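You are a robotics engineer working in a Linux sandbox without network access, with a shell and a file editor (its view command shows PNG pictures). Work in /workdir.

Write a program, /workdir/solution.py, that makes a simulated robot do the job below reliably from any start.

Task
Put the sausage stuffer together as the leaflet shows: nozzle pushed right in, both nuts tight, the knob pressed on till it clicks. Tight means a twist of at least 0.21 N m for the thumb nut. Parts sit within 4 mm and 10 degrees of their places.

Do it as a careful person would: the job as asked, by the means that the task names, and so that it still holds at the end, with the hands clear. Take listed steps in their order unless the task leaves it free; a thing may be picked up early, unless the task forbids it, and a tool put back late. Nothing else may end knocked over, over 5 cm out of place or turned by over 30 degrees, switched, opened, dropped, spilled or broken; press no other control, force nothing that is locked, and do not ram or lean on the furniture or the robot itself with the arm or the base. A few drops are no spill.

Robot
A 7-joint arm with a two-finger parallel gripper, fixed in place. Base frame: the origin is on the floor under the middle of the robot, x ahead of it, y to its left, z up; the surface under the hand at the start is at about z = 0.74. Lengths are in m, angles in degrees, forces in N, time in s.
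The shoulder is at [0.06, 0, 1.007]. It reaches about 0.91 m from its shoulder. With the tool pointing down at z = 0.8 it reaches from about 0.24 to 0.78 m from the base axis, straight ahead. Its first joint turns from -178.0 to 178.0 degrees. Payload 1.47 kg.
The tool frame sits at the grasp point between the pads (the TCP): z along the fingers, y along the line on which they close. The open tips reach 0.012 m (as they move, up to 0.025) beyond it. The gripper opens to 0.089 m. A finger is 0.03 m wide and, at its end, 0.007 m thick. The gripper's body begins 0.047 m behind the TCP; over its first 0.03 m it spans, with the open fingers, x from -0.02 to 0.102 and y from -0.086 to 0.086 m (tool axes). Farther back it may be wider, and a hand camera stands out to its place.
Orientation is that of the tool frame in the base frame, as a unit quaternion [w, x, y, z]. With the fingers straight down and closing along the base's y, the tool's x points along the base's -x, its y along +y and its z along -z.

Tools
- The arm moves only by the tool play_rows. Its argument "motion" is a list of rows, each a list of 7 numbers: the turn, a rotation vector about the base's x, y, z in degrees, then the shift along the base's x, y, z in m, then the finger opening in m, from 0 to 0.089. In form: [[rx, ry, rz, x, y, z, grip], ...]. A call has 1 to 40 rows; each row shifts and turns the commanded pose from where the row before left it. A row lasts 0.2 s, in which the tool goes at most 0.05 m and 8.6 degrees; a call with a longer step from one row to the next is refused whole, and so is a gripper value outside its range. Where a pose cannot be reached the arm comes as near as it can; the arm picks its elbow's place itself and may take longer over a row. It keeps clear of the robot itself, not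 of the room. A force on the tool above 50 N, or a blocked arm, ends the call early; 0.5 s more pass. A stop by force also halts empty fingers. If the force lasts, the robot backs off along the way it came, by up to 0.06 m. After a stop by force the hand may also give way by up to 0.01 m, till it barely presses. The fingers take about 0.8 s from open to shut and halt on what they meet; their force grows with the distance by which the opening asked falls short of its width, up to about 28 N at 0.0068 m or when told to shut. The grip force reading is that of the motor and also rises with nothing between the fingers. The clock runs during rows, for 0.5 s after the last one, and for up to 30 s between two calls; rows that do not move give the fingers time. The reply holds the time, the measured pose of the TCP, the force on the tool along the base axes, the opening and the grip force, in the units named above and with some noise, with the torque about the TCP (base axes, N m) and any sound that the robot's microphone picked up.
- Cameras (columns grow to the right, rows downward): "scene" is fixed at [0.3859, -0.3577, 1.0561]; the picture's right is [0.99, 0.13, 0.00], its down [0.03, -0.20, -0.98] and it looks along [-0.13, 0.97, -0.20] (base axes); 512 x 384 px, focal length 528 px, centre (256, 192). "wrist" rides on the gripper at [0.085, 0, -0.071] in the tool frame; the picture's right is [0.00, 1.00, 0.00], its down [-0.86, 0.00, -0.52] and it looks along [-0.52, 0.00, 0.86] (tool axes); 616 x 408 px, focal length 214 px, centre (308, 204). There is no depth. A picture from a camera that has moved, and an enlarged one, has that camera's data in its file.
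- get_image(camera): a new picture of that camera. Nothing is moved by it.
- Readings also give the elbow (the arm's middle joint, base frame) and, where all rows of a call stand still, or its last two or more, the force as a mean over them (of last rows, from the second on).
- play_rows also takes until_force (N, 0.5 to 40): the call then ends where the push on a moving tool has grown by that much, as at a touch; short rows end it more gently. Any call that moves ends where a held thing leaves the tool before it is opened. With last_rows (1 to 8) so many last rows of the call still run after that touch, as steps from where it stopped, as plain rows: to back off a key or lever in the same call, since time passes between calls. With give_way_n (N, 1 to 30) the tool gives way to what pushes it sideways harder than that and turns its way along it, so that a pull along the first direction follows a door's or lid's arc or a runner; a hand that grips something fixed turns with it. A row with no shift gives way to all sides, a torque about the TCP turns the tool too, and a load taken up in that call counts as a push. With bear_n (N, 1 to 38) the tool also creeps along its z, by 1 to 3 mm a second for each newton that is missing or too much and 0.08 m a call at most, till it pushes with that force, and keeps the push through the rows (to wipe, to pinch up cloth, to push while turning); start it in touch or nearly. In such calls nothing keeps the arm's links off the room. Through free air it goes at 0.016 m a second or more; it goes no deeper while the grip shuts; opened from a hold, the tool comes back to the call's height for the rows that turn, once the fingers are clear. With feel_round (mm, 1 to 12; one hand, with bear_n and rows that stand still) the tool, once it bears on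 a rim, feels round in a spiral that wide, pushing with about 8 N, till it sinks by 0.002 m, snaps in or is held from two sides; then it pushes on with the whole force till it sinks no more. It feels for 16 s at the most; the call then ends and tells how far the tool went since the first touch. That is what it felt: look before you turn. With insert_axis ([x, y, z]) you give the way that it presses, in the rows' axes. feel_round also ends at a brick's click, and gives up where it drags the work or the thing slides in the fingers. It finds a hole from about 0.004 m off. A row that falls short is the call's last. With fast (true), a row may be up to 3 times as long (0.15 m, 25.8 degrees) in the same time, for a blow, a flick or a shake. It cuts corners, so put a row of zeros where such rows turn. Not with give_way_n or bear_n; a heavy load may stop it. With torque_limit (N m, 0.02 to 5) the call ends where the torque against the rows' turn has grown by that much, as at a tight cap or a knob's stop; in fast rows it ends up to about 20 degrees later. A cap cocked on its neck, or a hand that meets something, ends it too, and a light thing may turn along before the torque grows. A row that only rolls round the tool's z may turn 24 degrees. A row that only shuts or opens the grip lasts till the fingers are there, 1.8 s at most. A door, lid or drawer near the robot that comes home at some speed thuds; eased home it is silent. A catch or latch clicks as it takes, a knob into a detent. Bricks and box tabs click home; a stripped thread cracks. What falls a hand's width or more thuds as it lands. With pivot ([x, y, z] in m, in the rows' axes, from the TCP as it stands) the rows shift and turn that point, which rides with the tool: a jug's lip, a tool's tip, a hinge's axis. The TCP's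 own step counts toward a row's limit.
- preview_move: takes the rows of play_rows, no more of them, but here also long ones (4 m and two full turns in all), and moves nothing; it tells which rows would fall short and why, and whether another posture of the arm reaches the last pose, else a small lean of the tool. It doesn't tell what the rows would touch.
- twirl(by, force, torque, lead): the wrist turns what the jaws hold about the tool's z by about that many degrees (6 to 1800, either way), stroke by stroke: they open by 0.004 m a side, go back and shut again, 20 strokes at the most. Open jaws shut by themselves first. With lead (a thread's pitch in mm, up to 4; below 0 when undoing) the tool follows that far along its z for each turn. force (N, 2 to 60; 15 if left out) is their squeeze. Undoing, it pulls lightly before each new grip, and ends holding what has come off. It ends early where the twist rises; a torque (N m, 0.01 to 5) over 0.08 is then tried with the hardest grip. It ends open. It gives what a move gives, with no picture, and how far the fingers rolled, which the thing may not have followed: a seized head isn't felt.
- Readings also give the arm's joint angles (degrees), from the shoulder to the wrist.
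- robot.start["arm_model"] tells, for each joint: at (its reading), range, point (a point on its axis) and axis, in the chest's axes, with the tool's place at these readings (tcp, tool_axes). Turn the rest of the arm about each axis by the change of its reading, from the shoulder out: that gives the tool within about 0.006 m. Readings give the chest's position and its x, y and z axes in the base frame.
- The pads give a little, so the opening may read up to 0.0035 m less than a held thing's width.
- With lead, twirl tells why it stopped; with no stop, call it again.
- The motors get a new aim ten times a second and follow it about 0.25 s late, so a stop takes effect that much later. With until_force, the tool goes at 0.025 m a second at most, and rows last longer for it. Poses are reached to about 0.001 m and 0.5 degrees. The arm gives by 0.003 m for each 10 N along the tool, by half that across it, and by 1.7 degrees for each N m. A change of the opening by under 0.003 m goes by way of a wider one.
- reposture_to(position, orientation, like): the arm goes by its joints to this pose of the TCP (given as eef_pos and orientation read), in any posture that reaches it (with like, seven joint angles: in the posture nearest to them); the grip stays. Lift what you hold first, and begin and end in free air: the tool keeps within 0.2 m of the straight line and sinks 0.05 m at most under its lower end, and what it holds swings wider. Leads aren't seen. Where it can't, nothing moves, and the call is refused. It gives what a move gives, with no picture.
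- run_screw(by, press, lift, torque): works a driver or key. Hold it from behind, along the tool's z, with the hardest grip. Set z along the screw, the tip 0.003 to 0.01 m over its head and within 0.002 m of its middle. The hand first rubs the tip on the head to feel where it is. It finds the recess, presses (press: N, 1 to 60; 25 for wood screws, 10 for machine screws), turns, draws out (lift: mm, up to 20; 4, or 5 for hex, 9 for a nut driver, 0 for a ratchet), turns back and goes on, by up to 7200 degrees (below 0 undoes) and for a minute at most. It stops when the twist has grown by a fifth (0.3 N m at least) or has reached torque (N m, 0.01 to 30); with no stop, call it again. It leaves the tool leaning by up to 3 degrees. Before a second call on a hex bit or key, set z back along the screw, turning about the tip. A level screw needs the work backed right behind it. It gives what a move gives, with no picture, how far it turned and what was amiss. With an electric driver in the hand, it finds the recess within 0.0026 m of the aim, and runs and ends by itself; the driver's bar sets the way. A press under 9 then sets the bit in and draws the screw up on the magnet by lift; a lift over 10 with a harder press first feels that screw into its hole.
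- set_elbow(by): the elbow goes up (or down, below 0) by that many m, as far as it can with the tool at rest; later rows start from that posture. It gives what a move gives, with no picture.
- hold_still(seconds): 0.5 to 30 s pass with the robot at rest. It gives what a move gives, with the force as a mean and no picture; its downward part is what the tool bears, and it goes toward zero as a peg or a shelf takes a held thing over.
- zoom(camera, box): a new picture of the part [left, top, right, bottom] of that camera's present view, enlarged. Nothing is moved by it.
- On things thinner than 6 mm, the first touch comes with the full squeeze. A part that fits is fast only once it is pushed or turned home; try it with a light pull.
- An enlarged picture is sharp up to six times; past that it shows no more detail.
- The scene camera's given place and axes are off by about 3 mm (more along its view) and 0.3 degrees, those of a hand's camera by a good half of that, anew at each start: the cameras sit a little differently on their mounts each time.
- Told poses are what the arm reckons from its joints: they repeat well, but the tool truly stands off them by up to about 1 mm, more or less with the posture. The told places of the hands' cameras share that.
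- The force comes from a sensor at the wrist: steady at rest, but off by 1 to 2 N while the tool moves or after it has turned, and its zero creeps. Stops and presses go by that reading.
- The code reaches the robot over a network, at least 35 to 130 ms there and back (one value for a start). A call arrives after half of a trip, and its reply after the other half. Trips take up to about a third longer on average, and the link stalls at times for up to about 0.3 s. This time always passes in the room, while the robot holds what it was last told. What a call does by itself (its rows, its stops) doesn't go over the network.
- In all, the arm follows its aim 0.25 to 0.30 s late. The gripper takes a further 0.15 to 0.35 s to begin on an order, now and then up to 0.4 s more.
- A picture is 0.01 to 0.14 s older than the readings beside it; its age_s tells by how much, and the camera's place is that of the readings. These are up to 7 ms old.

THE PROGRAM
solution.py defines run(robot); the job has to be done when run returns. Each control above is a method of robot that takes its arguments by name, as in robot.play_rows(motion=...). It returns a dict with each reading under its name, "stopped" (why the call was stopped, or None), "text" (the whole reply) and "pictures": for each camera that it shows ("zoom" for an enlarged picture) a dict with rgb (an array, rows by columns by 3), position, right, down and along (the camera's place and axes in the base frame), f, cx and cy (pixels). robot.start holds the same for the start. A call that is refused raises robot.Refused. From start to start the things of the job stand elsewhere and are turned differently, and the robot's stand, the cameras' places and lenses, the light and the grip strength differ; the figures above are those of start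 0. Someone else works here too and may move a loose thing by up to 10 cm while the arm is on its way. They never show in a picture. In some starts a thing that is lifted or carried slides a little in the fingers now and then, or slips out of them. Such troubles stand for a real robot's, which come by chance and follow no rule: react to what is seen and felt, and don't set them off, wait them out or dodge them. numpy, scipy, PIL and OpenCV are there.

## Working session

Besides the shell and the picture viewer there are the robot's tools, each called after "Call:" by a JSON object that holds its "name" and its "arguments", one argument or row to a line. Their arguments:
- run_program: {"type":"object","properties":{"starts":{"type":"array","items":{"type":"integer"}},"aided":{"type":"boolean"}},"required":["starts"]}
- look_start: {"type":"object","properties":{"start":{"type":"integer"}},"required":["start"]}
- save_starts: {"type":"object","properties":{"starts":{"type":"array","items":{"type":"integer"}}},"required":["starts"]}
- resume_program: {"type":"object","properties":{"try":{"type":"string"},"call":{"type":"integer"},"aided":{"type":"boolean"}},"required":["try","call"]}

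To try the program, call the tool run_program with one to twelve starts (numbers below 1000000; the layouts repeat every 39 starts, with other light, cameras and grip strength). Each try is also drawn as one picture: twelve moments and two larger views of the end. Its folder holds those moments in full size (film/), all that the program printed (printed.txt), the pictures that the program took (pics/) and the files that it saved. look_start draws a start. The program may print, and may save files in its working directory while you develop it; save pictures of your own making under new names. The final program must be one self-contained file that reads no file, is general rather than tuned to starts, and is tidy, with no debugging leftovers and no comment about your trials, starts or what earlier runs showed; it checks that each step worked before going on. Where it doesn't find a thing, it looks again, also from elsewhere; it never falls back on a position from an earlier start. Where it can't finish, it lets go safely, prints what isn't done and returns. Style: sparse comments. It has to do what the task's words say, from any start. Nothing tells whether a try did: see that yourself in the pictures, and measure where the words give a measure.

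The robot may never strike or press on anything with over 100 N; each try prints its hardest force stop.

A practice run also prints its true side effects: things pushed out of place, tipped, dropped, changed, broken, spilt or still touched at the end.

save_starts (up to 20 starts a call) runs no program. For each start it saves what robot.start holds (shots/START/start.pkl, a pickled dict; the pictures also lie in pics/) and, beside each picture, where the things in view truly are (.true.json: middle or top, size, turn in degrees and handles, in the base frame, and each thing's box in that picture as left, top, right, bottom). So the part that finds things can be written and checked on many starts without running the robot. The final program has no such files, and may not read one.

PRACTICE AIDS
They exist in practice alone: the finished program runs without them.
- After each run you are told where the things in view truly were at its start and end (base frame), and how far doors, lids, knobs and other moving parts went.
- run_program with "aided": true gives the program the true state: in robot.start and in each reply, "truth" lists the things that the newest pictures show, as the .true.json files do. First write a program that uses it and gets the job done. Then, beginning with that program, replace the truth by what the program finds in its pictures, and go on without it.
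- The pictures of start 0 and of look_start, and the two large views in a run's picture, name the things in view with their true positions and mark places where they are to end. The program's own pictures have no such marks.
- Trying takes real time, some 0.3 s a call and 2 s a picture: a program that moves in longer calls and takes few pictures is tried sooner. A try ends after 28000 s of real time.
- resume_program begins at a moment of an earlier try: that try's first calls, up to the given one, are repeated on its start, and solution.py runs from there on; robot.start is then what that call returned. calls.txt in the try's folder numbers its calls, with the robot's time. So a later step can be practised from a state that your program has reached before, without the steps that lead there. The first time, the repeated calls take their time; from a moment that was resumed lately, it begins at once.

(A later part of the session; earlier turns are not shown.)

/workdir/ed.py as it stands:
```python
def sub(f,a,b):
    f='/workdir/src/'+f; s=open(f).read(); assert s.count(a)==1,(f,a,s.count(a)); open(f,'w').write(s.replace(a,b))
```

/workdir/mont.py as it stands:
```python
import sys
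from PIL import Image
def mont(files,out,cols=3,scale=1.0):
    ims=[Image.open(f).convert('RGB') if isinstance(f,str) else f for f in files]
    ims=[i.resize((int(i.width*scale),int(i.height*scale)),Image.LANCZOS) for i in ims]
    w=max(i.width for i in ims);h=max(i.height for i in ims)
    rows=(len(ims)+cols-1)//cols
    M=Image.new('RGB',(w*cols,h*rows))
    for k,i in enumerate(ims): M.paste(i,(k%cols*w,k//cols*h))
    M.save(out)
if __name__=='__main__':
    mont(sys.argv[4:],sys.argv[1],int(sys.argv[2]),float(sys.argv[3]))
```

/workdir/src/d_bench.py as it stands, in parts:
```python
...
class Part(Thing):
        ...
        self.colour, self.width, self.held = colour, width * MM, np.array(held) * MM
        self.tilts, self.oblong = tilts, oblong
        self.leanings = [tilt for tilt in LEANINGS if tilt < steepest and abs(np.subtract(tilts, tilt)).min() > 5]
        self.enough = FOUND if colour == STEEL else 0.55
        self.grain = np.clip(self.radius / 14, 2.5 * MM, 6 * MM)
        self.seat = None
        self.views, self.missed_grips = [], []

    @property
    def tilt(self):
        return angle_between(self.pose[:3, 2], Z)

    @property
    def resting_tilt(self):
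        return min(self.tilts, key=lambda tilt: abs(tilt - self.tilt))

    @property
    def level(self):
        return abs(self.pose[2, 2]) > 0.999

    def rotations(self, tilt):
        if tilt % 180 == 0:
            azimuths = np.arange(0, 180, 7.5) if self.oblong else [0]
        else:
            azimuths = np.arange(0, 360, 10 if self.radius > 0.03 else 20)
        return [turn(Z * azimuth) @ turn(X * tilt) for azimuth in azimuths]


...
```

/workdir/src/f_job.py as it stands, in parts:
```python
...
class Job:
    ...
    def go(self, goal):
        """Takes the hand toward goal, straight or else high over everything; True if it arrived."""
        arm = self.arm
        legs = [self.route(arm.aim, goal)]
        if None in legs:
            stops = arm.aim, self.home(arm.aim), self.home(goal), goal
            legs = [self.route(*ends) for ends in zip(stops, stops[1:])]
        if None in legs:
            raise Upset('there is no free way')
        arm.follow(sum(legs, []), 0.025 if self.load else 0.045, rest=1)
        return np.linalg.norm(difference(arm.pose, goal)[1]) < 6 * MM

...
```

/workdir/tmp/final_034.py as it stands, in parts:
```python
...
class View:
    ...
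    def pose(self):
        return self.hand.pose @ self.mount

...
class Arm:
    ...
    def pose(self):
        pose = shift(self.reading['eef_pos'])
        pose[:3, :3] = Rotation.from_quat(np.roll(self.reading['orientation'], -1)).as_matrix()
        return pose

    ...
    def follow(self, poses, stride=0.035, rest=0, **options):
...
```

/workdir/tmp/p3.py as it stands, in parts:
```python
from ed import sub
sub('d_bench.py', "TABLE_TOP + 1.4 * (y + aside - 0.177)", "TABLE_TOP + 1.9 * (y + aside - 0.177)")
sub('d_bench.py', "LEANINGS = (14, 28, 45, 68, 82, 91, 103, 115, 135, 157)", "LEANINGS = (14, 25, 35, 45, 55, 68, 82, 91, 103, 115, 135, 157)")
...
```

Call:
{"name": "run_program", "arguments": {
  "starts": [26,27,28,29,30,31,32,33,34,35,36,37]
}}

```text
start 26: the program ran to its end; ended at 825 s after 239 calls; force stops 0; side effects: none; picture: runs/034_start26/film.png
truly, at the start (base frame, m): stuffer barrel middle [0.226, 0.414, 0.809], turned 45.0 degrees; stuffer nozzle middle [0.124, 0.704, 0.771], turned -45.0 degrees; stuffer piston middle [0.571, 0.419, 0.837], turned 27.0 degrees; stuffer crossbar middle [0.555, 0.292, 0.76], turned 141.0 degrees; stop ring middle [0.48, 0.534, 0.763], turned -69.0 degrees; thumb nut middle [0.331, 0.308, 0.763], turned -71.0 degrees; thumb nut middle [0.383, 0.266, 0.763], turned 165.0 degrees; palm knob middle [0.53, 0.201, 0.771], turned 66.0 degrees; long blue board middle [0.325, 0.523, 0.756], turned -45.0 degrees; stuffer frame middle [0.346, 0.544, 0.83], turned -45.0 degrees
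truly, at the end (base frame, m): stuffer barrel middle [0.339, 0.536, 0.823], turned -42.0 degrees; stuffer nozzle middle [0.295, 0.487, 0.784], turned -41.0 degrees; stuffer piston middle [0.346, 0.545, 0.856], turned 56.0 degrees; stuffer crossbar middle [0.346, 0.544, 0.885], turned 135.0 degrees; stop ring middle [0.346, 0.545, 0.901], turned -37.0 degrees; thumb nut middle [0.392, 0.499, 0.901], turned -77.0 degrees; thumb nut middle [0.301, 0.59, 0.901], turned -180.0 degrees; palm knob middle [0.346, 0.545, 0.943], turned 106.0 degrees; stuffer frame middle [0.346, 0.544, 0.83], turned -45.0 degrees; long blue board middle [0.325, 0.523, 0.756], turned -45.0 degrees; sausage stuffer leaflet middle [0.544, 0.697, 0.873], turned -47.0 degrees
The stuffer is put together.

start 27: the program ran to its end; ended at 883 s after 279 calls; force stops 0; side effects: none; picture: runs/034_start27/film.png
truly, at the start (base frame, m): stuffer barrel middle [0.474, 0.235, 0.809], turned -65.0 degrees; stuffer nozzle middle [0.386, 0.36, 0.771], turned -90.0 degrees; stuffer piston middle [0.322, 0.179, 0.837], turned 104.0 degrees; stuffer crossbar middle [0.428, -0.221, 0.76], turned -59.0 degrees; stop ring middle [0.269, -0.002, 0.763], turned -102.0 degrees; thumb nut middle [0.27, -0.051, 0.763], turned 45.0 degrees; thumb nut middle [0.315, -0.128, 0.763], turned -55.0 degrees; palm knob middle [0.326, -0.26, 0.771], turned 25.0 degrees
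truly, at the end (base frame, m): stuffer barrel middle [0.418, 0.089, 0.823], turned -90.0 degrees; stuffer nozzle middle [0.352, 0.089, 0.784], turned -88.0 degrees; stuffer piston middle [0.43, 0.089, 0.856], turned 91.0 degrees; stuffer crossbar middle [0.43, 0.09, 0.885], turned -90.0 degrees; stop ring middle [0.43, 0.089, 0.901], turned -101.0 degrees; thumb nut middle [0.43, 0.154, 0.901], turned 64.0 degrees; thumb nut middle [0.429, 0.026, 0.901], turned -44.0 degrees; palm knob middle [0.43, 0.089, 0.943], turned 86.0 degrees; stuffer frame middle [0.43, 0.09, 0.83], turned -90.0 degrees; long blue board middle [0.4, 0.09, 0.756], turned -90.0 degrees; sausage stuffer leaflet middle [0.681, 0.08, 0.873], turned -89.0 degrees
trying again: the barrel does not sit right
trying again: the part slipped out of the fingers
The stuffer is put together.

start 28: the program ran to its end; ended at 966 s after 302 calls; force stops 0; side effects: none; picture: runs/034_start28/film.png
truly, at the start (base frame, m): stuffer barrel middle [0.425, 0.294, 0.809], turned -155.0 degrees; stuffer nozzle middle [0.386, 0.41, 0.771], turned -90.0 degrees; stuffer piston middle [0.323, 0.075, 0.837], turned -83.0 degrees; stuffer crossbar middle [0.446, -0.077, 0.76], turned -77.0 degrees; stop ring middle [0.261, 0.092, 0.763], turned -29.0 degrees; thumb nut middle [0.229, -0.016, 0.754], turned 68.0 degrees; thumb nut middle [0.305, -0.089, 0.763], turned -149.0 degrees; palm knob middle [0.292, -0.158, 0.771], turned -164.0 degrees; stuffer frame middle [0.43, 0.14, 0.83], turned -90.0 degrees
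truly, at the end (base frame, m): stuffer barrel middle [0.418, 0.139, 0.823], turned -90.0 degrees; stuffer nozzle middle [0.352, 0.139, 0.784], turned -88.0 degrees; stuffer piston middle [0.43, 0.14, 0.856], turned -85.0 degrees; stuffer crossbar middle [0.43, 0.141, 0.885], turned -91.0 degrees; stop ring middle [0.43, 0.14, 0.901], turned -30.0 degrees; thumb nut middle [0.43, 0.204, 0.901], turned 172.0 degrees; thumb nut middle [0.43, 0.076, 0.901], turned -143.0 degrees; palm knob middle [0.43, 0.14, 0.943], turned -104.0 degrees; stuffer frame middle [0.43, 0.14, 0.83], turned -90.0 degrees; long blue board middle [0.4, 0.14, 0.756], turned -90.0 degrees; sausage stuffer leaflet middle [0.679, 0.131, 0.873], turned -91.0 degrees
The stuffer is put together.

start 29: the program ran to its end; ended at 606 s after 181 calls; force stops 0; side effects: stuffer nozzle on the floor; picture: runs/034_start29/film.png
truly, at the start (base frame, m): stuffer barrel middle [0.173, 0.582, 0.809], turned -151.0 degrees; stuffer nozzle middle [0.089, 0.669, 0.771], turned -45.0 degrees; stuffer piston middle [0.351, 0.338, 0.837], turned -66.0 degrees; stuffer crossbar middle [0.382, 0.204, 0.76], turned -36.0 degrees; stop ring middle [0.11, 0.461, 0.763], turned -111.0 degrees; thumb nut middle [0.252, 0.373, 0.763], turned 143.0 degrees; thumb nut middle [0.403, 0.29, 0.763], turned -45.0 degrees; palm knob middle [0.46, 0.233, 0.771], turned -45.0 degrees; stuffer frame middle [0.311, 0.509, 0.83], turned -45.0 degrees; long blue board middle [0.29, 0.488, 0.756], turned -45.0 degrees
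truly, at the end (base frame, m): stuffer barrel middle [0.303, 0.501, 0.823], turned -46.0 degrees; stuffer piston middle [0.351, 0.338, 0.837], turned -66.0 degrees; stuffer crossbar middle [0.382, 0.204, 0.76], turned -36.0 degrees; stop ring middle [0.11, 0.461, 0.763], turned -111.0 degrees; thumb nut middle [0.252, 0.373, 0.763], turned 143.0 degrees; thumb nut middle [0.403, 0.29, 0.763], turned -45.0 degrees; palm knob middle [0.46, 0.233, 0.771], turned -45.0 degrees
trying again: the part slipped out of the fingers
trying again: the part slipped out of the fingers
Stopped: not to be seen: nozzle. Not done: nozzle pushed in, piston in the barrel, crossbar on the posts, first nut tight, second nut tight, stop ring on the rod, knob clicked on, last check of the nozzle

start 30: the program ran to its end; ended at 848 s after 252 calls; force stops 0; side effects: none; picture: runs/034_start30/film.png
truly, at the start (base frame, m): stuffer barrel middle [0.305, 0.197, 0.809], turned -110.0 degrees; stuffer nozzle middle [0.386, 0.41, 0.771], turned -90.0 degrees; stuffer piston middle [0.511, -0.12, 0.837], turned 139.0 degrees; stuffer crossbar middle [0.436, -0.115, 0.76], turned 85.0 degrees; stop ring middle [0.349, 0.029, 0.763], turned -158.0 degrees; thumb nut middle [0.287, -0.01, 0.763], turned 135.0 degrees; thumb nut middle [0.267, -0.147, 0.763], turned -180.0 degrees; palm knob middle [0.323, -0.213, 0.771], turned -25.0 degrees; stuffer frame middle [0.43, 0.14, 0.83], turned -90.0 degrees; long blue board middle [0.4, 0.14, 0.756], turned -90.0 degrees; sausage stuffer leaflet middle [0.67, 0.14, 0.873], turned -90.0 degrees
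truly, at the end (base frame, m): stuffer barrel middle [0.418, 0.139, 0.823], turned -90.0 degrees; stuffer nozzle middle [0.352, 0.139, 0.784], turned -88.0 degrees; stuffer piston middle [0.431, 0.139, 0.856], turned 169.0 degrees; stuffer crossbar middle [0.43, 0.139, 0.885], turned 90.0 degrees; stop ring middle [0.43, 0.139, 0.901], turned -143.0 degrees; thumb nut middle [0.43, 0.204, 0.901], turned 148.0 degrees; thumb nut middle [0.43, 0.076, 0.901], turned -158.0 degrees; palm knob middle [0.431, 0.139, 0.943], turned 35.0 degrees; stuffer frame middle [0.43, 0.14, 0.83], turned -90.0 degrees; long blue board middle [0.4, 0.14, 0.756], turned -90.0 degrees; sausage stuffer leaflet middle [0.67, 0.14, 0.873], turned -90.0 degrees
trying again: the crossbar is not where it was
The stuffer is put together.

start 31: the program ran to its end; ended at 815 s after 253 calls; force stops 0; side effects: none; picture: runs/034_start31/film.png
truly, at the start (base frame, m): stuffer barrel middle [0.474, 0.235, 0.809], turned -65.0 degrees; stuffer nozzle middle [0.386, 0.36, 0.771], turned -90.0 degrees; stuffer piston middle [0.405, -0.249, 0.837], turned 102.0 degrees; stuffer crossbar middle [0.3, 0.041, 0.76], turned 135.0 degrees; stop ring middle [0.321, 0.234, 0.763], turned -2.0 degrees; thumb nut middle [0.288, -0.11, 0.763], turned 167.0 degrees; thumb nut middle [0.34, -0.13, 0.763], turned -90.0 degrees; palm knob middle [0.31, -0.19, 0.771], turned 35.0 degrees; stuffer frame middle [0.43, 0.09, 0.83], turned -90.0 degrees; long blue board middle [0.4, 0.09, 0.756], turned -90.0 degrees; sausage stuffer leaflet middle [0.67, 0.09, 0.873], turned -90.0 degrees
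truly, at the end (base frame, m): stuffer barrel middle [0.418, 0.09, 0.823], turned -90.0 degrees; stuffer nozzle middle [0.353, 0.09, 0.784], turned -89.0 degrees; stuffer piston middle [0.43, 0.09, 0.856], turned 161.0 degrees; stuffer crossbar middle [0.431, 0.09, 0.885], turned -90.0 degrees; stop ring middle [0.43, 0.09, 0.901], turned -32.0 degrees; thumb nut middle [0.43, 0.026, 0.901], turned 175.0 degrees; thumb nut middle [0.43, 0.154, 0.901], turned -65.0 degrees; palm knob middle [0.43, 0.09, 0.943], turned 94.0 degrees; stuffer frame middle [0.43, 0.09, 0.83], turned -90.0 degrees; long blue board middle [0.4, 0.09, 0.756], turned -90.0 degrees; sausage stuffer leaflet middle [0.67, 0.09, 0.873], turned -90.0 degrees
The stuffer is put together.

start 32: the program ran to its end; ended at 830 s after 252 calls; force stops 0; side effects: none; picture: runs/034_start32/film.png
truly, at the start (base frame, m): stuffer barrel middle [0.243, 0.438, 0.809], turned -131.0 degrees; stuffer nozzle middle [0.124, 0.634, 0.771], turned -45.0 degrees; stuffer piston middle [0.296, 0.318, 0.837], turned -170.0 degrees; stuffer crossbar middle [0.465, 0.371, 0.76], turned -112.0 degrees; stop ring middle [0.192, 0.488, 0.763], turned -78.0 degrees; thumb nut middle [0.366, 0.238, 0.763], turned 147.0 degrees; thumb nut middle [0.446, 0.234, 0.763], turned 3.0 degrees; palm knob middle [0.559, 0.176, 0.771], turned 96.0 degrees
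truly, at the end (base frame, m): stuffer barrel middle [0.339, 0.465, 0.823], turned -44.0 degrees; stuffer nozzle middle [0.293, 0.418, 0.784], turned -43.0 degrees; stuffer piston middle [0.347, 0.474, 0.856], turned -155.0 degrees; stuffer crossbar middle [0.347, 0.474, 0.885], turned -45.0 degrees; stop ring middle [0.348, 0.474, 0.901], turned -92.0 degrees; thumb nut middle [0.392, 0.428, 0.901], turned 131.0 degrees; thumb nut middle [0.301, 0.519, 0.901], turned 13.0 degrees; palm knob middle [0.347, 0.474, 0.943], turned 140.0 degrees; stuffer frame middle [0.347, 0.474, 0.83], turned -45.0 degrees; long blue board middle [0.325, 0.453, 0.756], turned -45.0 degrees; sausage stuffer leaflet middle [0.531, 0.64, 0.873], turned -44.0 degrees
trying again: the part slipped out of the fingers
The stuffer is put together.

start 33: the program ran to its end; ended at 822 s after 263 calls; force stops 0; side effects: none; picture: runs/034_start33/film.png
truly, at the start (base frame, m): stuffer barrel middle [0.275, 0.608, 0.809], turned -20.0 degrees; stuffer nozzle middle [0.124, 0.634, 0.771], turned -45.0 degrees; stuffer piston middle [0.518, 0.4, 0.837], turned -90.0 degrees; stuffer crossbar middle [0.593, 0.218, 0.76], turned 150.0 degrees; stop ring middle [0.214, 0.414, 0.763], turned -153.0 degrees; thumb nut middle [0.298, 0.325, 0.763], turned -134.0 degrees; thumb nut middle [0.427, 0.197, 0.763], turned 59.0 degrees; palm knob middle [0.479, 0.139, 0.771], turned -144.0 degrees; stuffer frame middle [0.346, 0.474, 0.83], turned -45.0 degrees; long blue board middle [0.325, 0.453, 0.756], turned -45.0 degrees
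truly, at the end (base frame, m): stuffer barrel middle [0.339, 0.466, 0.823], turned -45.0 degrees; stuffer nozzle middle [0.292, 0.419, 0.784], turned -43.0 degrees; stuffer piston middle [0.346, 0.474, 0.856], turned -74.0 degrees; stuffer crossbar middle [0.347, 0.474, 0.885], turned 135.0 degrees; stop ring middle [0.346, 0.474, 0.901], turned -167.0 degrees; thumb nut middle [0.392, 0.428, 0.901], turned -158.0 degrees; thumb nut middle [0.301, 0.519, 0.901], turned 73.0 degrees; palm knob middle [0.346, 0.474, 0.943], turned -100.0 degrees; stuffer frame middle [0.346, 0.474, 0.83], turned -45.0 degrees; long blue board middle [0.325, 0.453, 0.756], turned -45.0 degrees; sausage stuffer leaflet middle [0.519, 0.645, 0.873], turned -44.0 degrees
trying again: the crossbar is out of the fingers
The stuffer is put together.

start 34: the program ran to its end; ended at 1008 s after 309 calls; force stops 0; side effects: none; picture: runs/034_start34/film.png
truly, at the start (base frame, m): stuffer barrel middle [0.24, 0.572, 0.809], turned -20.0 degrees; stuffer nozzle middle [0.089, 0.598, 0.771], turned -45.0 degrees; stuffer piston middle [0.386, 0.115, 0.837], turned 145.0 degrees; stuffer crossbar middle [0.532, 0.205, 0.76], turned -33.0 degrees; stop ring middle [0.282, 0.269, 0.763], turned 49.0 degrees; thumb nut middle [0.383, 0.281, 0.763], turned -132.0 degrees; thumb nut middle [0.291, 0.183, 0.754], turned 119.0 degrees; palm knob middle [0.494, 0.092, 0.771], turned 174.0 degrees
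truly, at the end (base frame, m): stuffer barrel middle [0.303, 0.43, 0.823], turned -45.0 degrees; stuffer nozzle middle [0.257, 0.383, 0.784], turned -43.0 degrees; stuffer piston middle [0.311, 0.438, 0.856], turned -169.0 degrees; stuffer crossbar middle [0.311, 0.438, 0.885], turned -45.0 degrees; stop ring middle [0.312, 0.438, 0.901], turned 63.0 degrees; thumb nut middle [0.356, 0.393, 0.901], turned -148.0 degrees; thumb nut middle [0.266, 0.484, 0.901], turned -136.0 degrees; palm knob middle [0.311, 0.438, 0.943], turned -140.0 degrees; stuffer frame middle [0.311, 0.438, 0.83], turned -45.0 degrees; long blue board middle [0.29, 0.417, 0.756], turned -45.0 degrees; sausage stuffer leaflet middle [0.481, 0.608, 0.873], turned -45.0 degrees
trying again: the first nut is not where it was
The stuffer is put together.

start 35: the program ran to its end; ended at 1166 s after 380 calls; force stops 0; side effects: none; picture: runs/034_start35/film.png
truly, at the start (base frame, m): stuffer barrel middle [0.19, 0.539, 0.809], turned -39.0 degrees; stuffer nozzle middle [0.124, 0.634, 0.771], turned -45.0 degrees; stuffer piston middle [0.334, 0.347, 0.837], turned 98.0 degrees; stuffer crossbar middle [0.418, 0.545, 0.76], turned -43.0 degrees; stop ring middle [0.24, 0.472, 0.763], turned 41.0 degrees; thumb nut middle [0.395, 0.285, 0.763], turned 143.0 degrees; thumb nut middle [0.382, 0.218, 0.763], turned -115.0 degrees; palm knob middle [0.525, 0.157, 0.771], turned 158.0 degrees; long blue board middle [0.325, 0.453, 0.756], turned -45.0 degrees; stuffer frame middle [0.346, 0.474, 0.83], turned -45.0 degrees
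truly, at the end (base frame, m): stuffer barrel middle [0.338, 0.466, 0.823], turned -45.0 degrees; stuffer nozzle middle [0.292, 0.419, 0.784], turned -43.0 degrees; stuffer piston middle [0.347, 0.474, 0.856], turned 113.0 degrees; stuffer crossbar middle [0.346, 0.473, 0.885], turned -45.0 degrees; stop ring middle [0.346, 0.474, 0.901], turned -138.0 degrees; thumb nut middle [0.301, 0.519, 0.901], turned 146.0 degrees; thumb nut middle [0.392, 0.428, 0.901], turned -117.0 degrees; palm knob middle [0.347, 0.474, 0.943], turned -166.0 degrees; stuffer frame middle [0.346, 0.474, 0.83], turned -45.0 degrees; long blue board middle [0.325, 0.453, 0.756], turned -45.0 degrees; sausage stuffer leaflet middle [0.545, 0.636, 0.873], turned -45.0 degrees
trying again: the part slipped out of the fingers
trying again: the part slipped out of the fingers
trying again: the crossbar could not be taken where it lay
trying again: the crossbar could not be taken where it lay
The stuffer is put together.

start 36: the program ran to its end; ended at 862 s after 250 calls; force stops 0; side effects: none; picture: runs/034_start36/film.png
truly, at the start (base frame, m): stuffer barrel middle [0.24, 0.643, 0.809], turned -20.0 degrees; stuffer nozzle middle [0.089, 0.669, 0.771], turned -45.0 degrees; stuffer piston middle [0.546, 0.414, 0.837], turned -136.0 degrees; stuffer crossbar middle [0.53, 0.175, 0.76], turned -22.0 degrees; stop ring middle [0.172, 0.411, 0.763], turned 102.0 degrees; thumb nut middle [0.278, 0.334, 0.763], turned -131.0 degrees; thumb nut middle [0.361, 0.274, 0.763], turned 160.0 degrees; palm knob middle [0.391, 0.193, 0.771], turned 57.0 degrees; long blue board middle [0.29, 0.488, 0.756], turned -45.0 degrees; stuffer frame middle [0.311,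 0.509, 0.83], turned -45.0 degrees
truly, at the end (base frame, m): stuffer barrel middle [0.303, 0.501, 0.823], turned -44.0 degrees; stuffer nozzle middle [0.257, 0.454, 0.784], turned -43.0 degrees; stuffer piston middle [0.311, 0.509, 0.856], turned -106.0 degrees; stuffer crossbar middle [0.31, 0.508, 0.885], turned -45.0 degrees; stop ring middle [0.311, 0.509, 0.901], turned 89.0 degrees; thumb nut middle [0.356, 0.464, 0.901], turned -155.0 degrees; thumb nut middle [0.266, 0.554, 0.901], turned 171.0 degrees; palm knob middle [0.311, 0.509, 0.943], turned 91.0 degrees; stuffer frame middle [0.311, 0.509, 0.83], turned -45.0 degrees; long blue board middle [0.29, 0.488, 0.756], turned -45.0 degrees; sausage stuffer leaflet middle [0.481, 0.679, 0.873], turned -45.0 degrees
The stuffer is put together.

start 37: the program ran to its end; ended at 977 s after 292 calls; force stops 0; side effects: none; picture: runs/034_start37/film.png
truly, at the start (base frame, m): stuffer barrel middle [0.208, 0.38, 0.809], turned 140.0 degrees; stuffer nozzle middle [0.054, 0.634, 0.771], turned -45.0 degrees; stuffer piston middle [0.395, 0.342, 0.837], turned 70.0 degrees; stuffer crossbar middle [0.475, 0.113, 0.76], turned -174.0 degrees; stop ring middle [0.164, 0.542, 0.763], turned 11.0 degrees; thumb nut middle [0.292, 0.317, 0.763], turned 51.0 degrees; thumb nut middle [0.339, 0.182, 0.763], turned 174.0 degrees; palm knob middle [0.424, 0.198, 0.771], turned -45.0 degrees; stuffer frame middle [0.276, 0.474, 0.83], turned -45.0 degrees; long blue board middle [0.255, 0.453, 0.756], turned -45.0 degrees; sausage stuffer leaflet middle [0.445, 0.643, 0.873], turned -45.0 degrees
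truly, at the end (base frame, m): stuffer barrel middle [0.268, 0.466, 0.823], turned -45.0 degrees; stuffer nozzle middle [0.222, 0.419, 0.784], turned -43.0 degrees; stuffer piston middle [0.276, 0.474, 0.856], turned 85.0 degrees; stuffer crossbar middle [0.276, 0.474, 0.885], turned -45.0 degrees; stop ring middle [0.276, 0.473, 0.901], turned -65.0 degrees; thumb nut middle [0.321, 0.429, 0.901], turned 47.0 degrees; thumb nut middle [0.231, 0.519, 0.901], turned -167.0 degrees; palm knob middle [0.276, 0.474, 0.943], turned -15.0 degrees; stuffer frame middle [0.276, 0.474, 0.83], turned -45.0 degrees; long blue board middle [0.255, 0.453, 0.756], turned -45.0 degrees; sausage stuffer leaflet middle [0.445, 0.643, 0.873], turned -45.0 degrees
trying again: the part slipped out of the fingers
trying again: the part slipped out of the fingers
The stuffer is put together.
```

View /workdir/runs/034_start29/film.png

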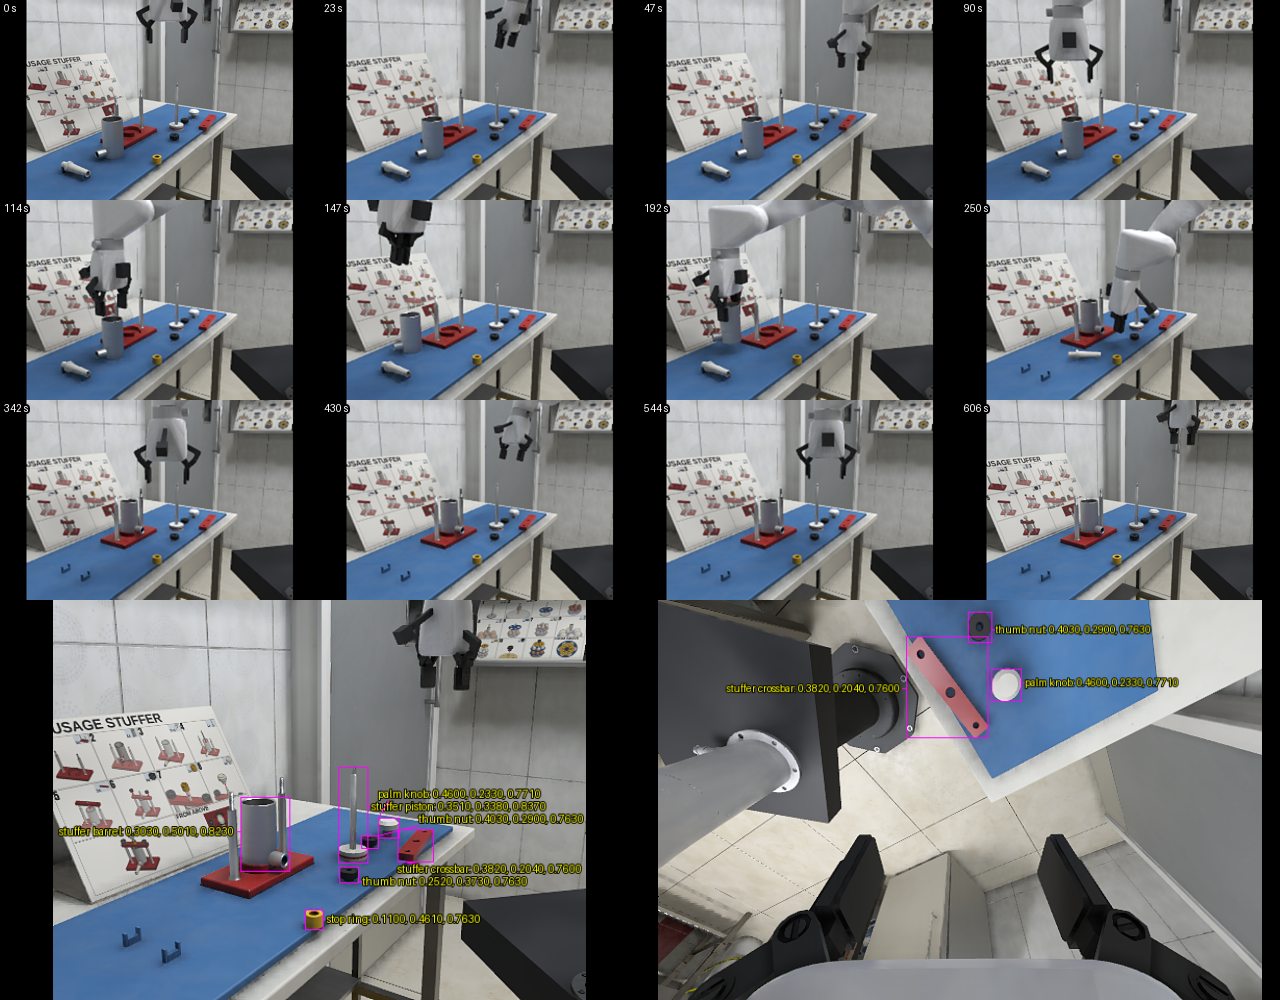

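```bash
cd /workdir; ls runs/034_start29 runs/034_start29/pics | head -120 | tr '\n' ' '; echo; cut -c1-220 runs/034_start29/calls.txt | sed -n 55,125p
```

```text
runs/034_start29: calls.txt film film.png pics printed.txt solution.py  runs/034_start29/pics: 000_scene.json 000_scene.png 000_wrist.json 000_wrist.png 004_wrist.json 004_wrist.png 006_zoom.json 006_zoom.png 009_zoom.json 009_zoom.png 011_zoom.json 011_zoom.png 014_zoom.json 014_zoom.png 016_zoom.json 016_zoom.png 020_zoom.json 020_zoom.png 025_zoom.json 025_zoom.png 028_zoom.json 028_zoom.png 033_zoom.json 033_zoom.png 036_zoom.json 036_zoom.png 039_zoom.json 039_zoom.png 042_zoom.json 042_zoom.png 045_zoom.json 045_zoom.png 046_wrist.json 046_wrist.png 051_zoom.json 051_zoom.png 053_zoom.json 053_zoom.png 060_zoom.json 060_zoom.png 062_zoom.json 062_zoom.png 065_zoom.json 065_zoom.png 069_zoom.json 069_zoom.png 071_zoom.json 071_zoom.png 074_zoom.json 074_zoom.png 075_wrist.json 075_wrist.png 079_zoom.json 079_zoom.png 081_zoom.json 081_zoom.png 085_zoom.json 085_zoom.png 086_zoom.json 086_zoom.png 096_zoom.json 096_zoom.png 098_zoom.json 098_zoom.png 101_zoom.json 101_zoom.png 102_wrist.json 102_wrist.png 106_zoom.json 106_zoom.png 108_zoom.json 108_zoom.png 115_zoom.json 115_zoom.png 118_zoom.json 118_zoom.png 121_zoom.json 121_zoom.png 126_zoom.json 126_zoom.png 128_zoom.json 128_zoom.png 131_zoom.json 131_zoom.png 133_zoom.json 133_zoom.png 135_zoom.json 135_zoom.png 137_zoom.json 137_zoom.png 141_zoom.json 141_zoom.png 143_zoom.json 143_zoom.png 145_zoom.json 145_zoom.png 148_zoom.json 148_zoom.png 150_zoom.json 150_zoom.png 152_zoom.json 152_zoom.png 154_zoom.json 154_zoom.png 156_zoom.json 156_zoom.png 160_zoom.json 160_zoom.png 162_zoom.json 162_zoom.png 164_zoom.json 
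55 182.7 s zoom
56 183.4 s get_image
57 184.8 s play_rows
58 188.3 s play_rows
59 190.3 s play_rows
60 190.4 s zoom
61 192.1 s play_rows
62 192.2 s zoom
63 203.3 s play_rows
64 203.5 s zoom
65 203.6 s zoom
66 204.9 s play_rows
67 206.0 s play_rows
68 209.1 s play_rows
69 210.3 s play_rows
70 212.2 s play_rows
71 213.4 s set_elbow
72 214.7 s play_rows
73 216.3 s play_rows
74 216.5 s zoom
75 223.4 s play_rows
76 223.5 s zoom
77 234.0 s play_rows
78 234.1 s zoom
79 234.2 s get_image
80 235.7 s play_rows
81 238.7 s play_rows
82 240.2 s play_rows
83 240.3 s zoom
84 242.0 s play_rows
85 242.1 s zoom
86 243.2 s set_elbow
87 249.9 s play_rows
88 251.1 s play_rows
89 254.6 s play_rows
90 260.5 s play_rows
91 260.6 s zoom
92 264.5 s play_rows
93 264.6 s zoom
94 265.6 s set_elbow
95 269.5 s play_rows
96 269.6 s zoom
97 301.1 s set_elbow
98 305.4 s play_rows
99 307.1 s play_rows
100 307.2 s zoom
101 312.7 s play_rows
102 312.8 s zoom
103 342.1 s play_rows
104 342.2 s zoom
105 347.7 s play_rows
106 347.8 s zoom
107 352.8 s play_rows
108 352.9 s zoom
109 358.4 s play_rows
110 358.5 s zoom
111 362.3 s set_elbow
112 366.8 s play_rows
113 366.9 s zoom
114 372.4 s play_rows
115 372.5 s zoom
116 377.0 s play_rows
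117 377.1 s zoom
118 382.6 s play_rows
119 382.7 s zoom
120 388.3 s play_rows
121 388.4 s zoom
122 391.7 s play_rows
123 391.8 s zoom
124 395.3 s play_rows
125 395.4 s zoom
```

```bash
cd /workdir; ls runs/034_start29/film; python3 - <<'E'
from PIL import Image
import glob,json
from mont import mont
D='runs/034_start29/'
fs=sorted(glob.glob(D+'film/*'))
ims=[Image.open(D+f'pics/{n}.png').convert('RGB') for n in ('101_zoom','106_zoom','108_zoom','115_zoom','118_zoom')]
f=[x for x in fs if '250' in x or '07' in x.split('/')[-1][:3]]
print(f)
ims+= [Image.open(x).convert('RGB') for x in f[:1]]
mont(ims,'tmp/a.png',3)
for n in ('106_zoom','108_zoom','115_zoom'): print(json.load(open(D+f'pics/{n}.json')))
E
```

```text
00_0s.png
01_23s.png
02_47s.png
03_90s.png
04_114s.png
05_147s.png
06_192s.png
07_250s.png
08_342s.png
09_430s.png
10_544s.png
11_606s.png
['runs/034_start29/film/07_250s.png']
{'position': [0.0176, 0.5969, 0.8394], 'right': [-0.7057, 0.7086, 0.0024], 'down': [0.5331, 0.5287, 0.6606], 'along': [0.4668, 0.4674, -0.7508], 'f': 510.8, 'cx': 305.4, 'cy': 91.9, 'age_s': 0.033}
{'position': [0.0177, 0.5965, 0.8686], 'right': [-0.7054, 0.7089, 0.0019], 'down': [0.5329, 0.5285, 0.6608], 'along': [0.4674, 0.4671, -0.7505], 'f': 510.8, 'cx': 305.4, 'cy': 91.9, 'age_s': 0.04}
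{'position': [0.4855, 0.3262, 1.1428], 'right': [0.7061, -0.7081, -0.002], 'down': [-0.6804, -0.6793, 0.2749], 'along': [-0.1961, -0.1928, -0.9615], 'f': 325.3, 'cx': 308.8, 'cy': 285.8, 'age_s': 0.04}
```

View /workdir/tmp/a.png

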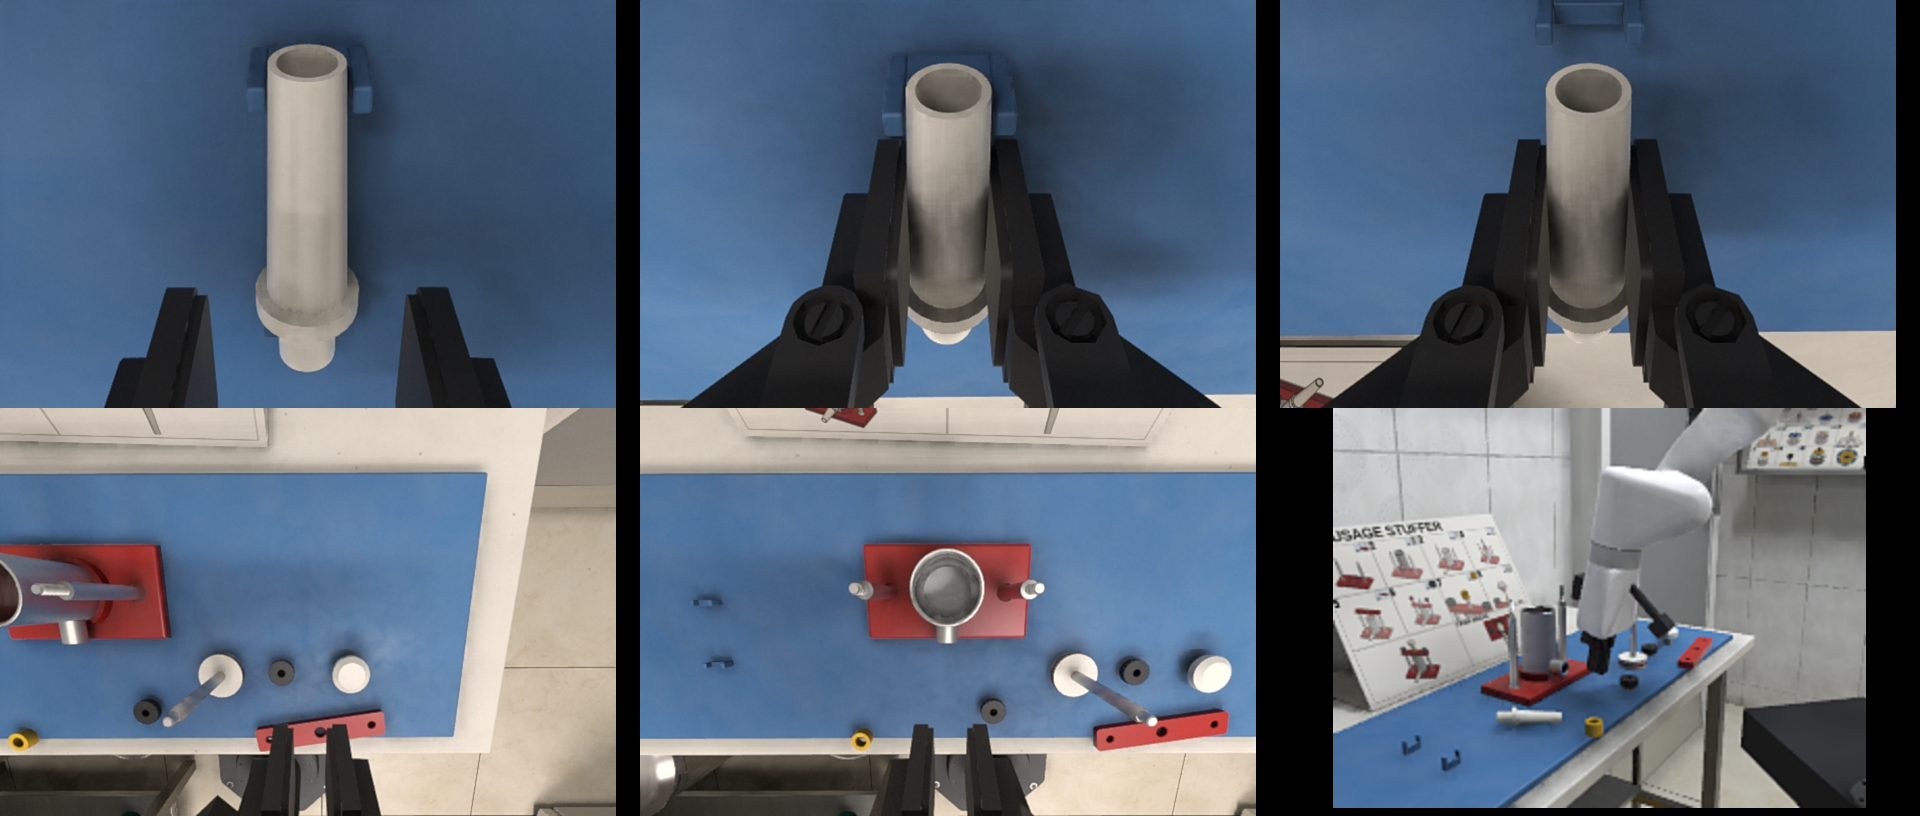

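```bash
cd /workdir; cat e7.py; grep -l "left the tool" runs/02[5-9]_*/log.txt runs/03*/log.txt | wc -l; grep -h "left the tool" runs/029*/log.txt runs/03*/log.txt | cut -c1-150
```

```text
# ======== drop test: lets each listed part go once on its way, skips the twirls
import os as _os, random as _rnd
_START = int(re.findall(r'start(\d+)', _os.getcwd())[-1]) if re.findall(r'start(\d+)', _os.getcwd()) else 0
_RNG = _rnd.Random(_START)
_DROPS = set(_RNG.sample(['barrel', 'nozzle', 'piston', 'crossbar', 'first nut', 'second nut', 'stop ring', 'knob'], 4))
_insert = Job.insert
def _insert2(self, seat):
    load, arm = self.load, self.arm
    if seat.depth and load.name in _DROPS:
        _DROPS.discard(load.name)
        poses = self.route(arm.aim, self.entry(seat, 0.015))
        if poses:
            k = max(1, int(len(poses) * _RNG.uniform(0.1, 0.9)))
            arm.follow(poses[:k], 0.025)
            print('DROP', load.name, np.round(arm.pose[:3, 3], 3))
            log('DROP', load.name)
            arm.opening = min(load.width + 0.02, WIDE_OPEN)
            arm.follow(poses[k:k + 2], 0.025, rest=3)
            raise Slip('test drop')
    return _insert(self, seat)
Job.insert = _insert2
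def _screw(self, nut, x):
    if not nut.seat:
        self.install(nut, Seat(self.bench.frame, shift([x, 0, 146 * MM]), 7 * MM))
Job.screw_on = _screw
22
  #50 go<travel<insert t=152/433 p=[0.341, 0.4719, 0.8994] F=[4.6, 3.8, 4.1] g=0.0235 q=[46, 18, 15, 106, -6, 55, 113] stopped in row 19: the held thi
  #90 go<travel<insert t=239/604 p=[0.5402, 0.0314, 1.0371] F=[0.8, 0.2, 0.4] g=0.0 q=[0, 0, 4, 105, 0, 75, 6] stopped in row 28: the held thing left 
  #38 go<travel<insert t=112/478 p=[0.1785, 0.48, 0.911] F=[0.2, -0.1, 0.5] g=0.0 q=[52, 9, 25, 117, -5, 55, -20] stopped in row 9: the held thing lef
  #103 go<travel<insert t=255/672 p=[0.3684, 0.5385, 1.0366] F=[-1.4, 0.6, -0.2] g=0.0 q=[53, 32, 11, 62, -6, 86, 7] stopped in row 28: the held thing
  #169 go<travel<insert t=431/947 p=[0.4802, 0.4232, 0.9212] F=[0.4, 0.3, 0.7] g=0.0 q=[53, 27, -9, 89, 4, 64, -122] stopped in row 12: the held thing
  #65 go<travel<insert t=226/639 p=[0.2284, 0.6432, 0.8256] F=[1.7, 0.3, 1.5] g=0.0 q=[56, 44, 28, 84, -31, 50, -130] stopped in row 9: the held thing
  #168 go<travel<insert t=552/1032 p=[0.5518, 0.0586, 0.853] F=[0.4, 1.3, 0.8] g=0.0 q=[12, 13, -6, 121, 2, 46, 10] stopped in row 21: the held thing 
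  #86 go<travel<insert t=226/642 p=[0.3302, 0.5248, 1.0205] F=[-0.2, 0.3, 0.6] g=0.0 q=[63, 23, 0, 77, 0, 80, -3] stopped in row 32: the held thing le
  #109 go<travel<insert t=290/738 p=[0.2897, 0.374, 0.8903] F=[0.0, 0.1, 0.9] g=0.0 q=[49, 0, 10, 131, 0, 49, 8] stopped in row 7: the held thing left
  #263 go<travel<insert t=918/1643 p=[0.5148, -0.1177, 0.8373] F=[1.0, 0.2, 1.7] g=0.0 q=[-4, 11, -11, 127, 3, 42, -5] stopped in row 21: the held thi
  #287 go<travel<insert t=970/1703 p=[0.5055, 0.0185, 0.961] F=[0.0, -0.4, 0.9] g=0.0 q=[-15, -5, 17, 123, 2, 61, -4] stopped in row 19: the held thin
  #273 go<travel<insert t=911/1633 p=[0.5004, 0.1213, 0.9667] F=[-0.3, 0.9, 1.1] g=0.0 q=[2, -3, 13, 120, 1, 62, -5] stopped in row 31: the held thing
  #122 place_exactly<insert<carry t=289/610 p=[0.2604, 0.4578, 0.8174] F=[0.5, 0.3, -0.4] g=0.0 q=[64, 13, 3, 131, -10, 26, 31] stopped in row 1: the 
  #252 go<travel<insert t=732/1262 p=[0.4781, 0.4413, 0.8112] F=[-0.7, 0.0, 0.1] g=0.0 q=[58, 38, -14, 92, 12, 53, -5] stopped in row 12: the held thi
  #225 go<travel<insert t=786/1370 p=[0.3041, 0.4781, 0.9648] F=[-1.5, 0.1, 1.5] g=0.0 q=[69, 12, -7, 102, 2, 65, -5] stopped in row 30: the held thin
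  #224 go<travel<insert t=798/1465 p=[0.4822, -0.2042, 0.811] F=[0.3, 1.2, 0.0] g=0.0 q=[-2, 15, -24, 128, 10, 39, -2] stopped in row 11: the held thi
  #84 go<travel<insert t=238/553 p=[0.5577, 0.0866, 0.9985] F=[0.2, 0.6, 0.9] g=0.0 q=[-5, 6, 16, 106, -2, 69, 6] stopped in row 7: the held thing lef
  #43 go<travel<insert t=136/367 p=[0.3201, 0.6102, 0.9814] F=[1.4, -0.2, -0.4] g=0.0 q=[61, 43, 11, 53, -8, 84, -79] stopped in row 11: the held thin
```

```bash
cd /workdir; export OMP_NUM_THREADS=1 PYTHONPATH=.:$PYTHONPATH; python3 - <<'E'
from ed import sub
sub('f_job.py', """        arm.follow(sum(legs, []), 0.025 if self.load else 0.045, rest=1)
""","""        arm.follow(sum(legs, []), self.load.stride if self.load else 0.045, rest=1)
""")
sub('d_bench.py', """    def rotations(self, tilt):
""","""    @property
    def stride(self):
        \"\"\"How far it is carried in one row: less on its side, where it would roll on if it fell.\"\"\"
        return 0.008 if abs(self.pose[2, 2]) < 0.5 else 0.025

    def rotations(self, tilt):
""")
E
sh build.sh dev; cp -r src tmp/src_035
```

```text
1955 solution.py
```

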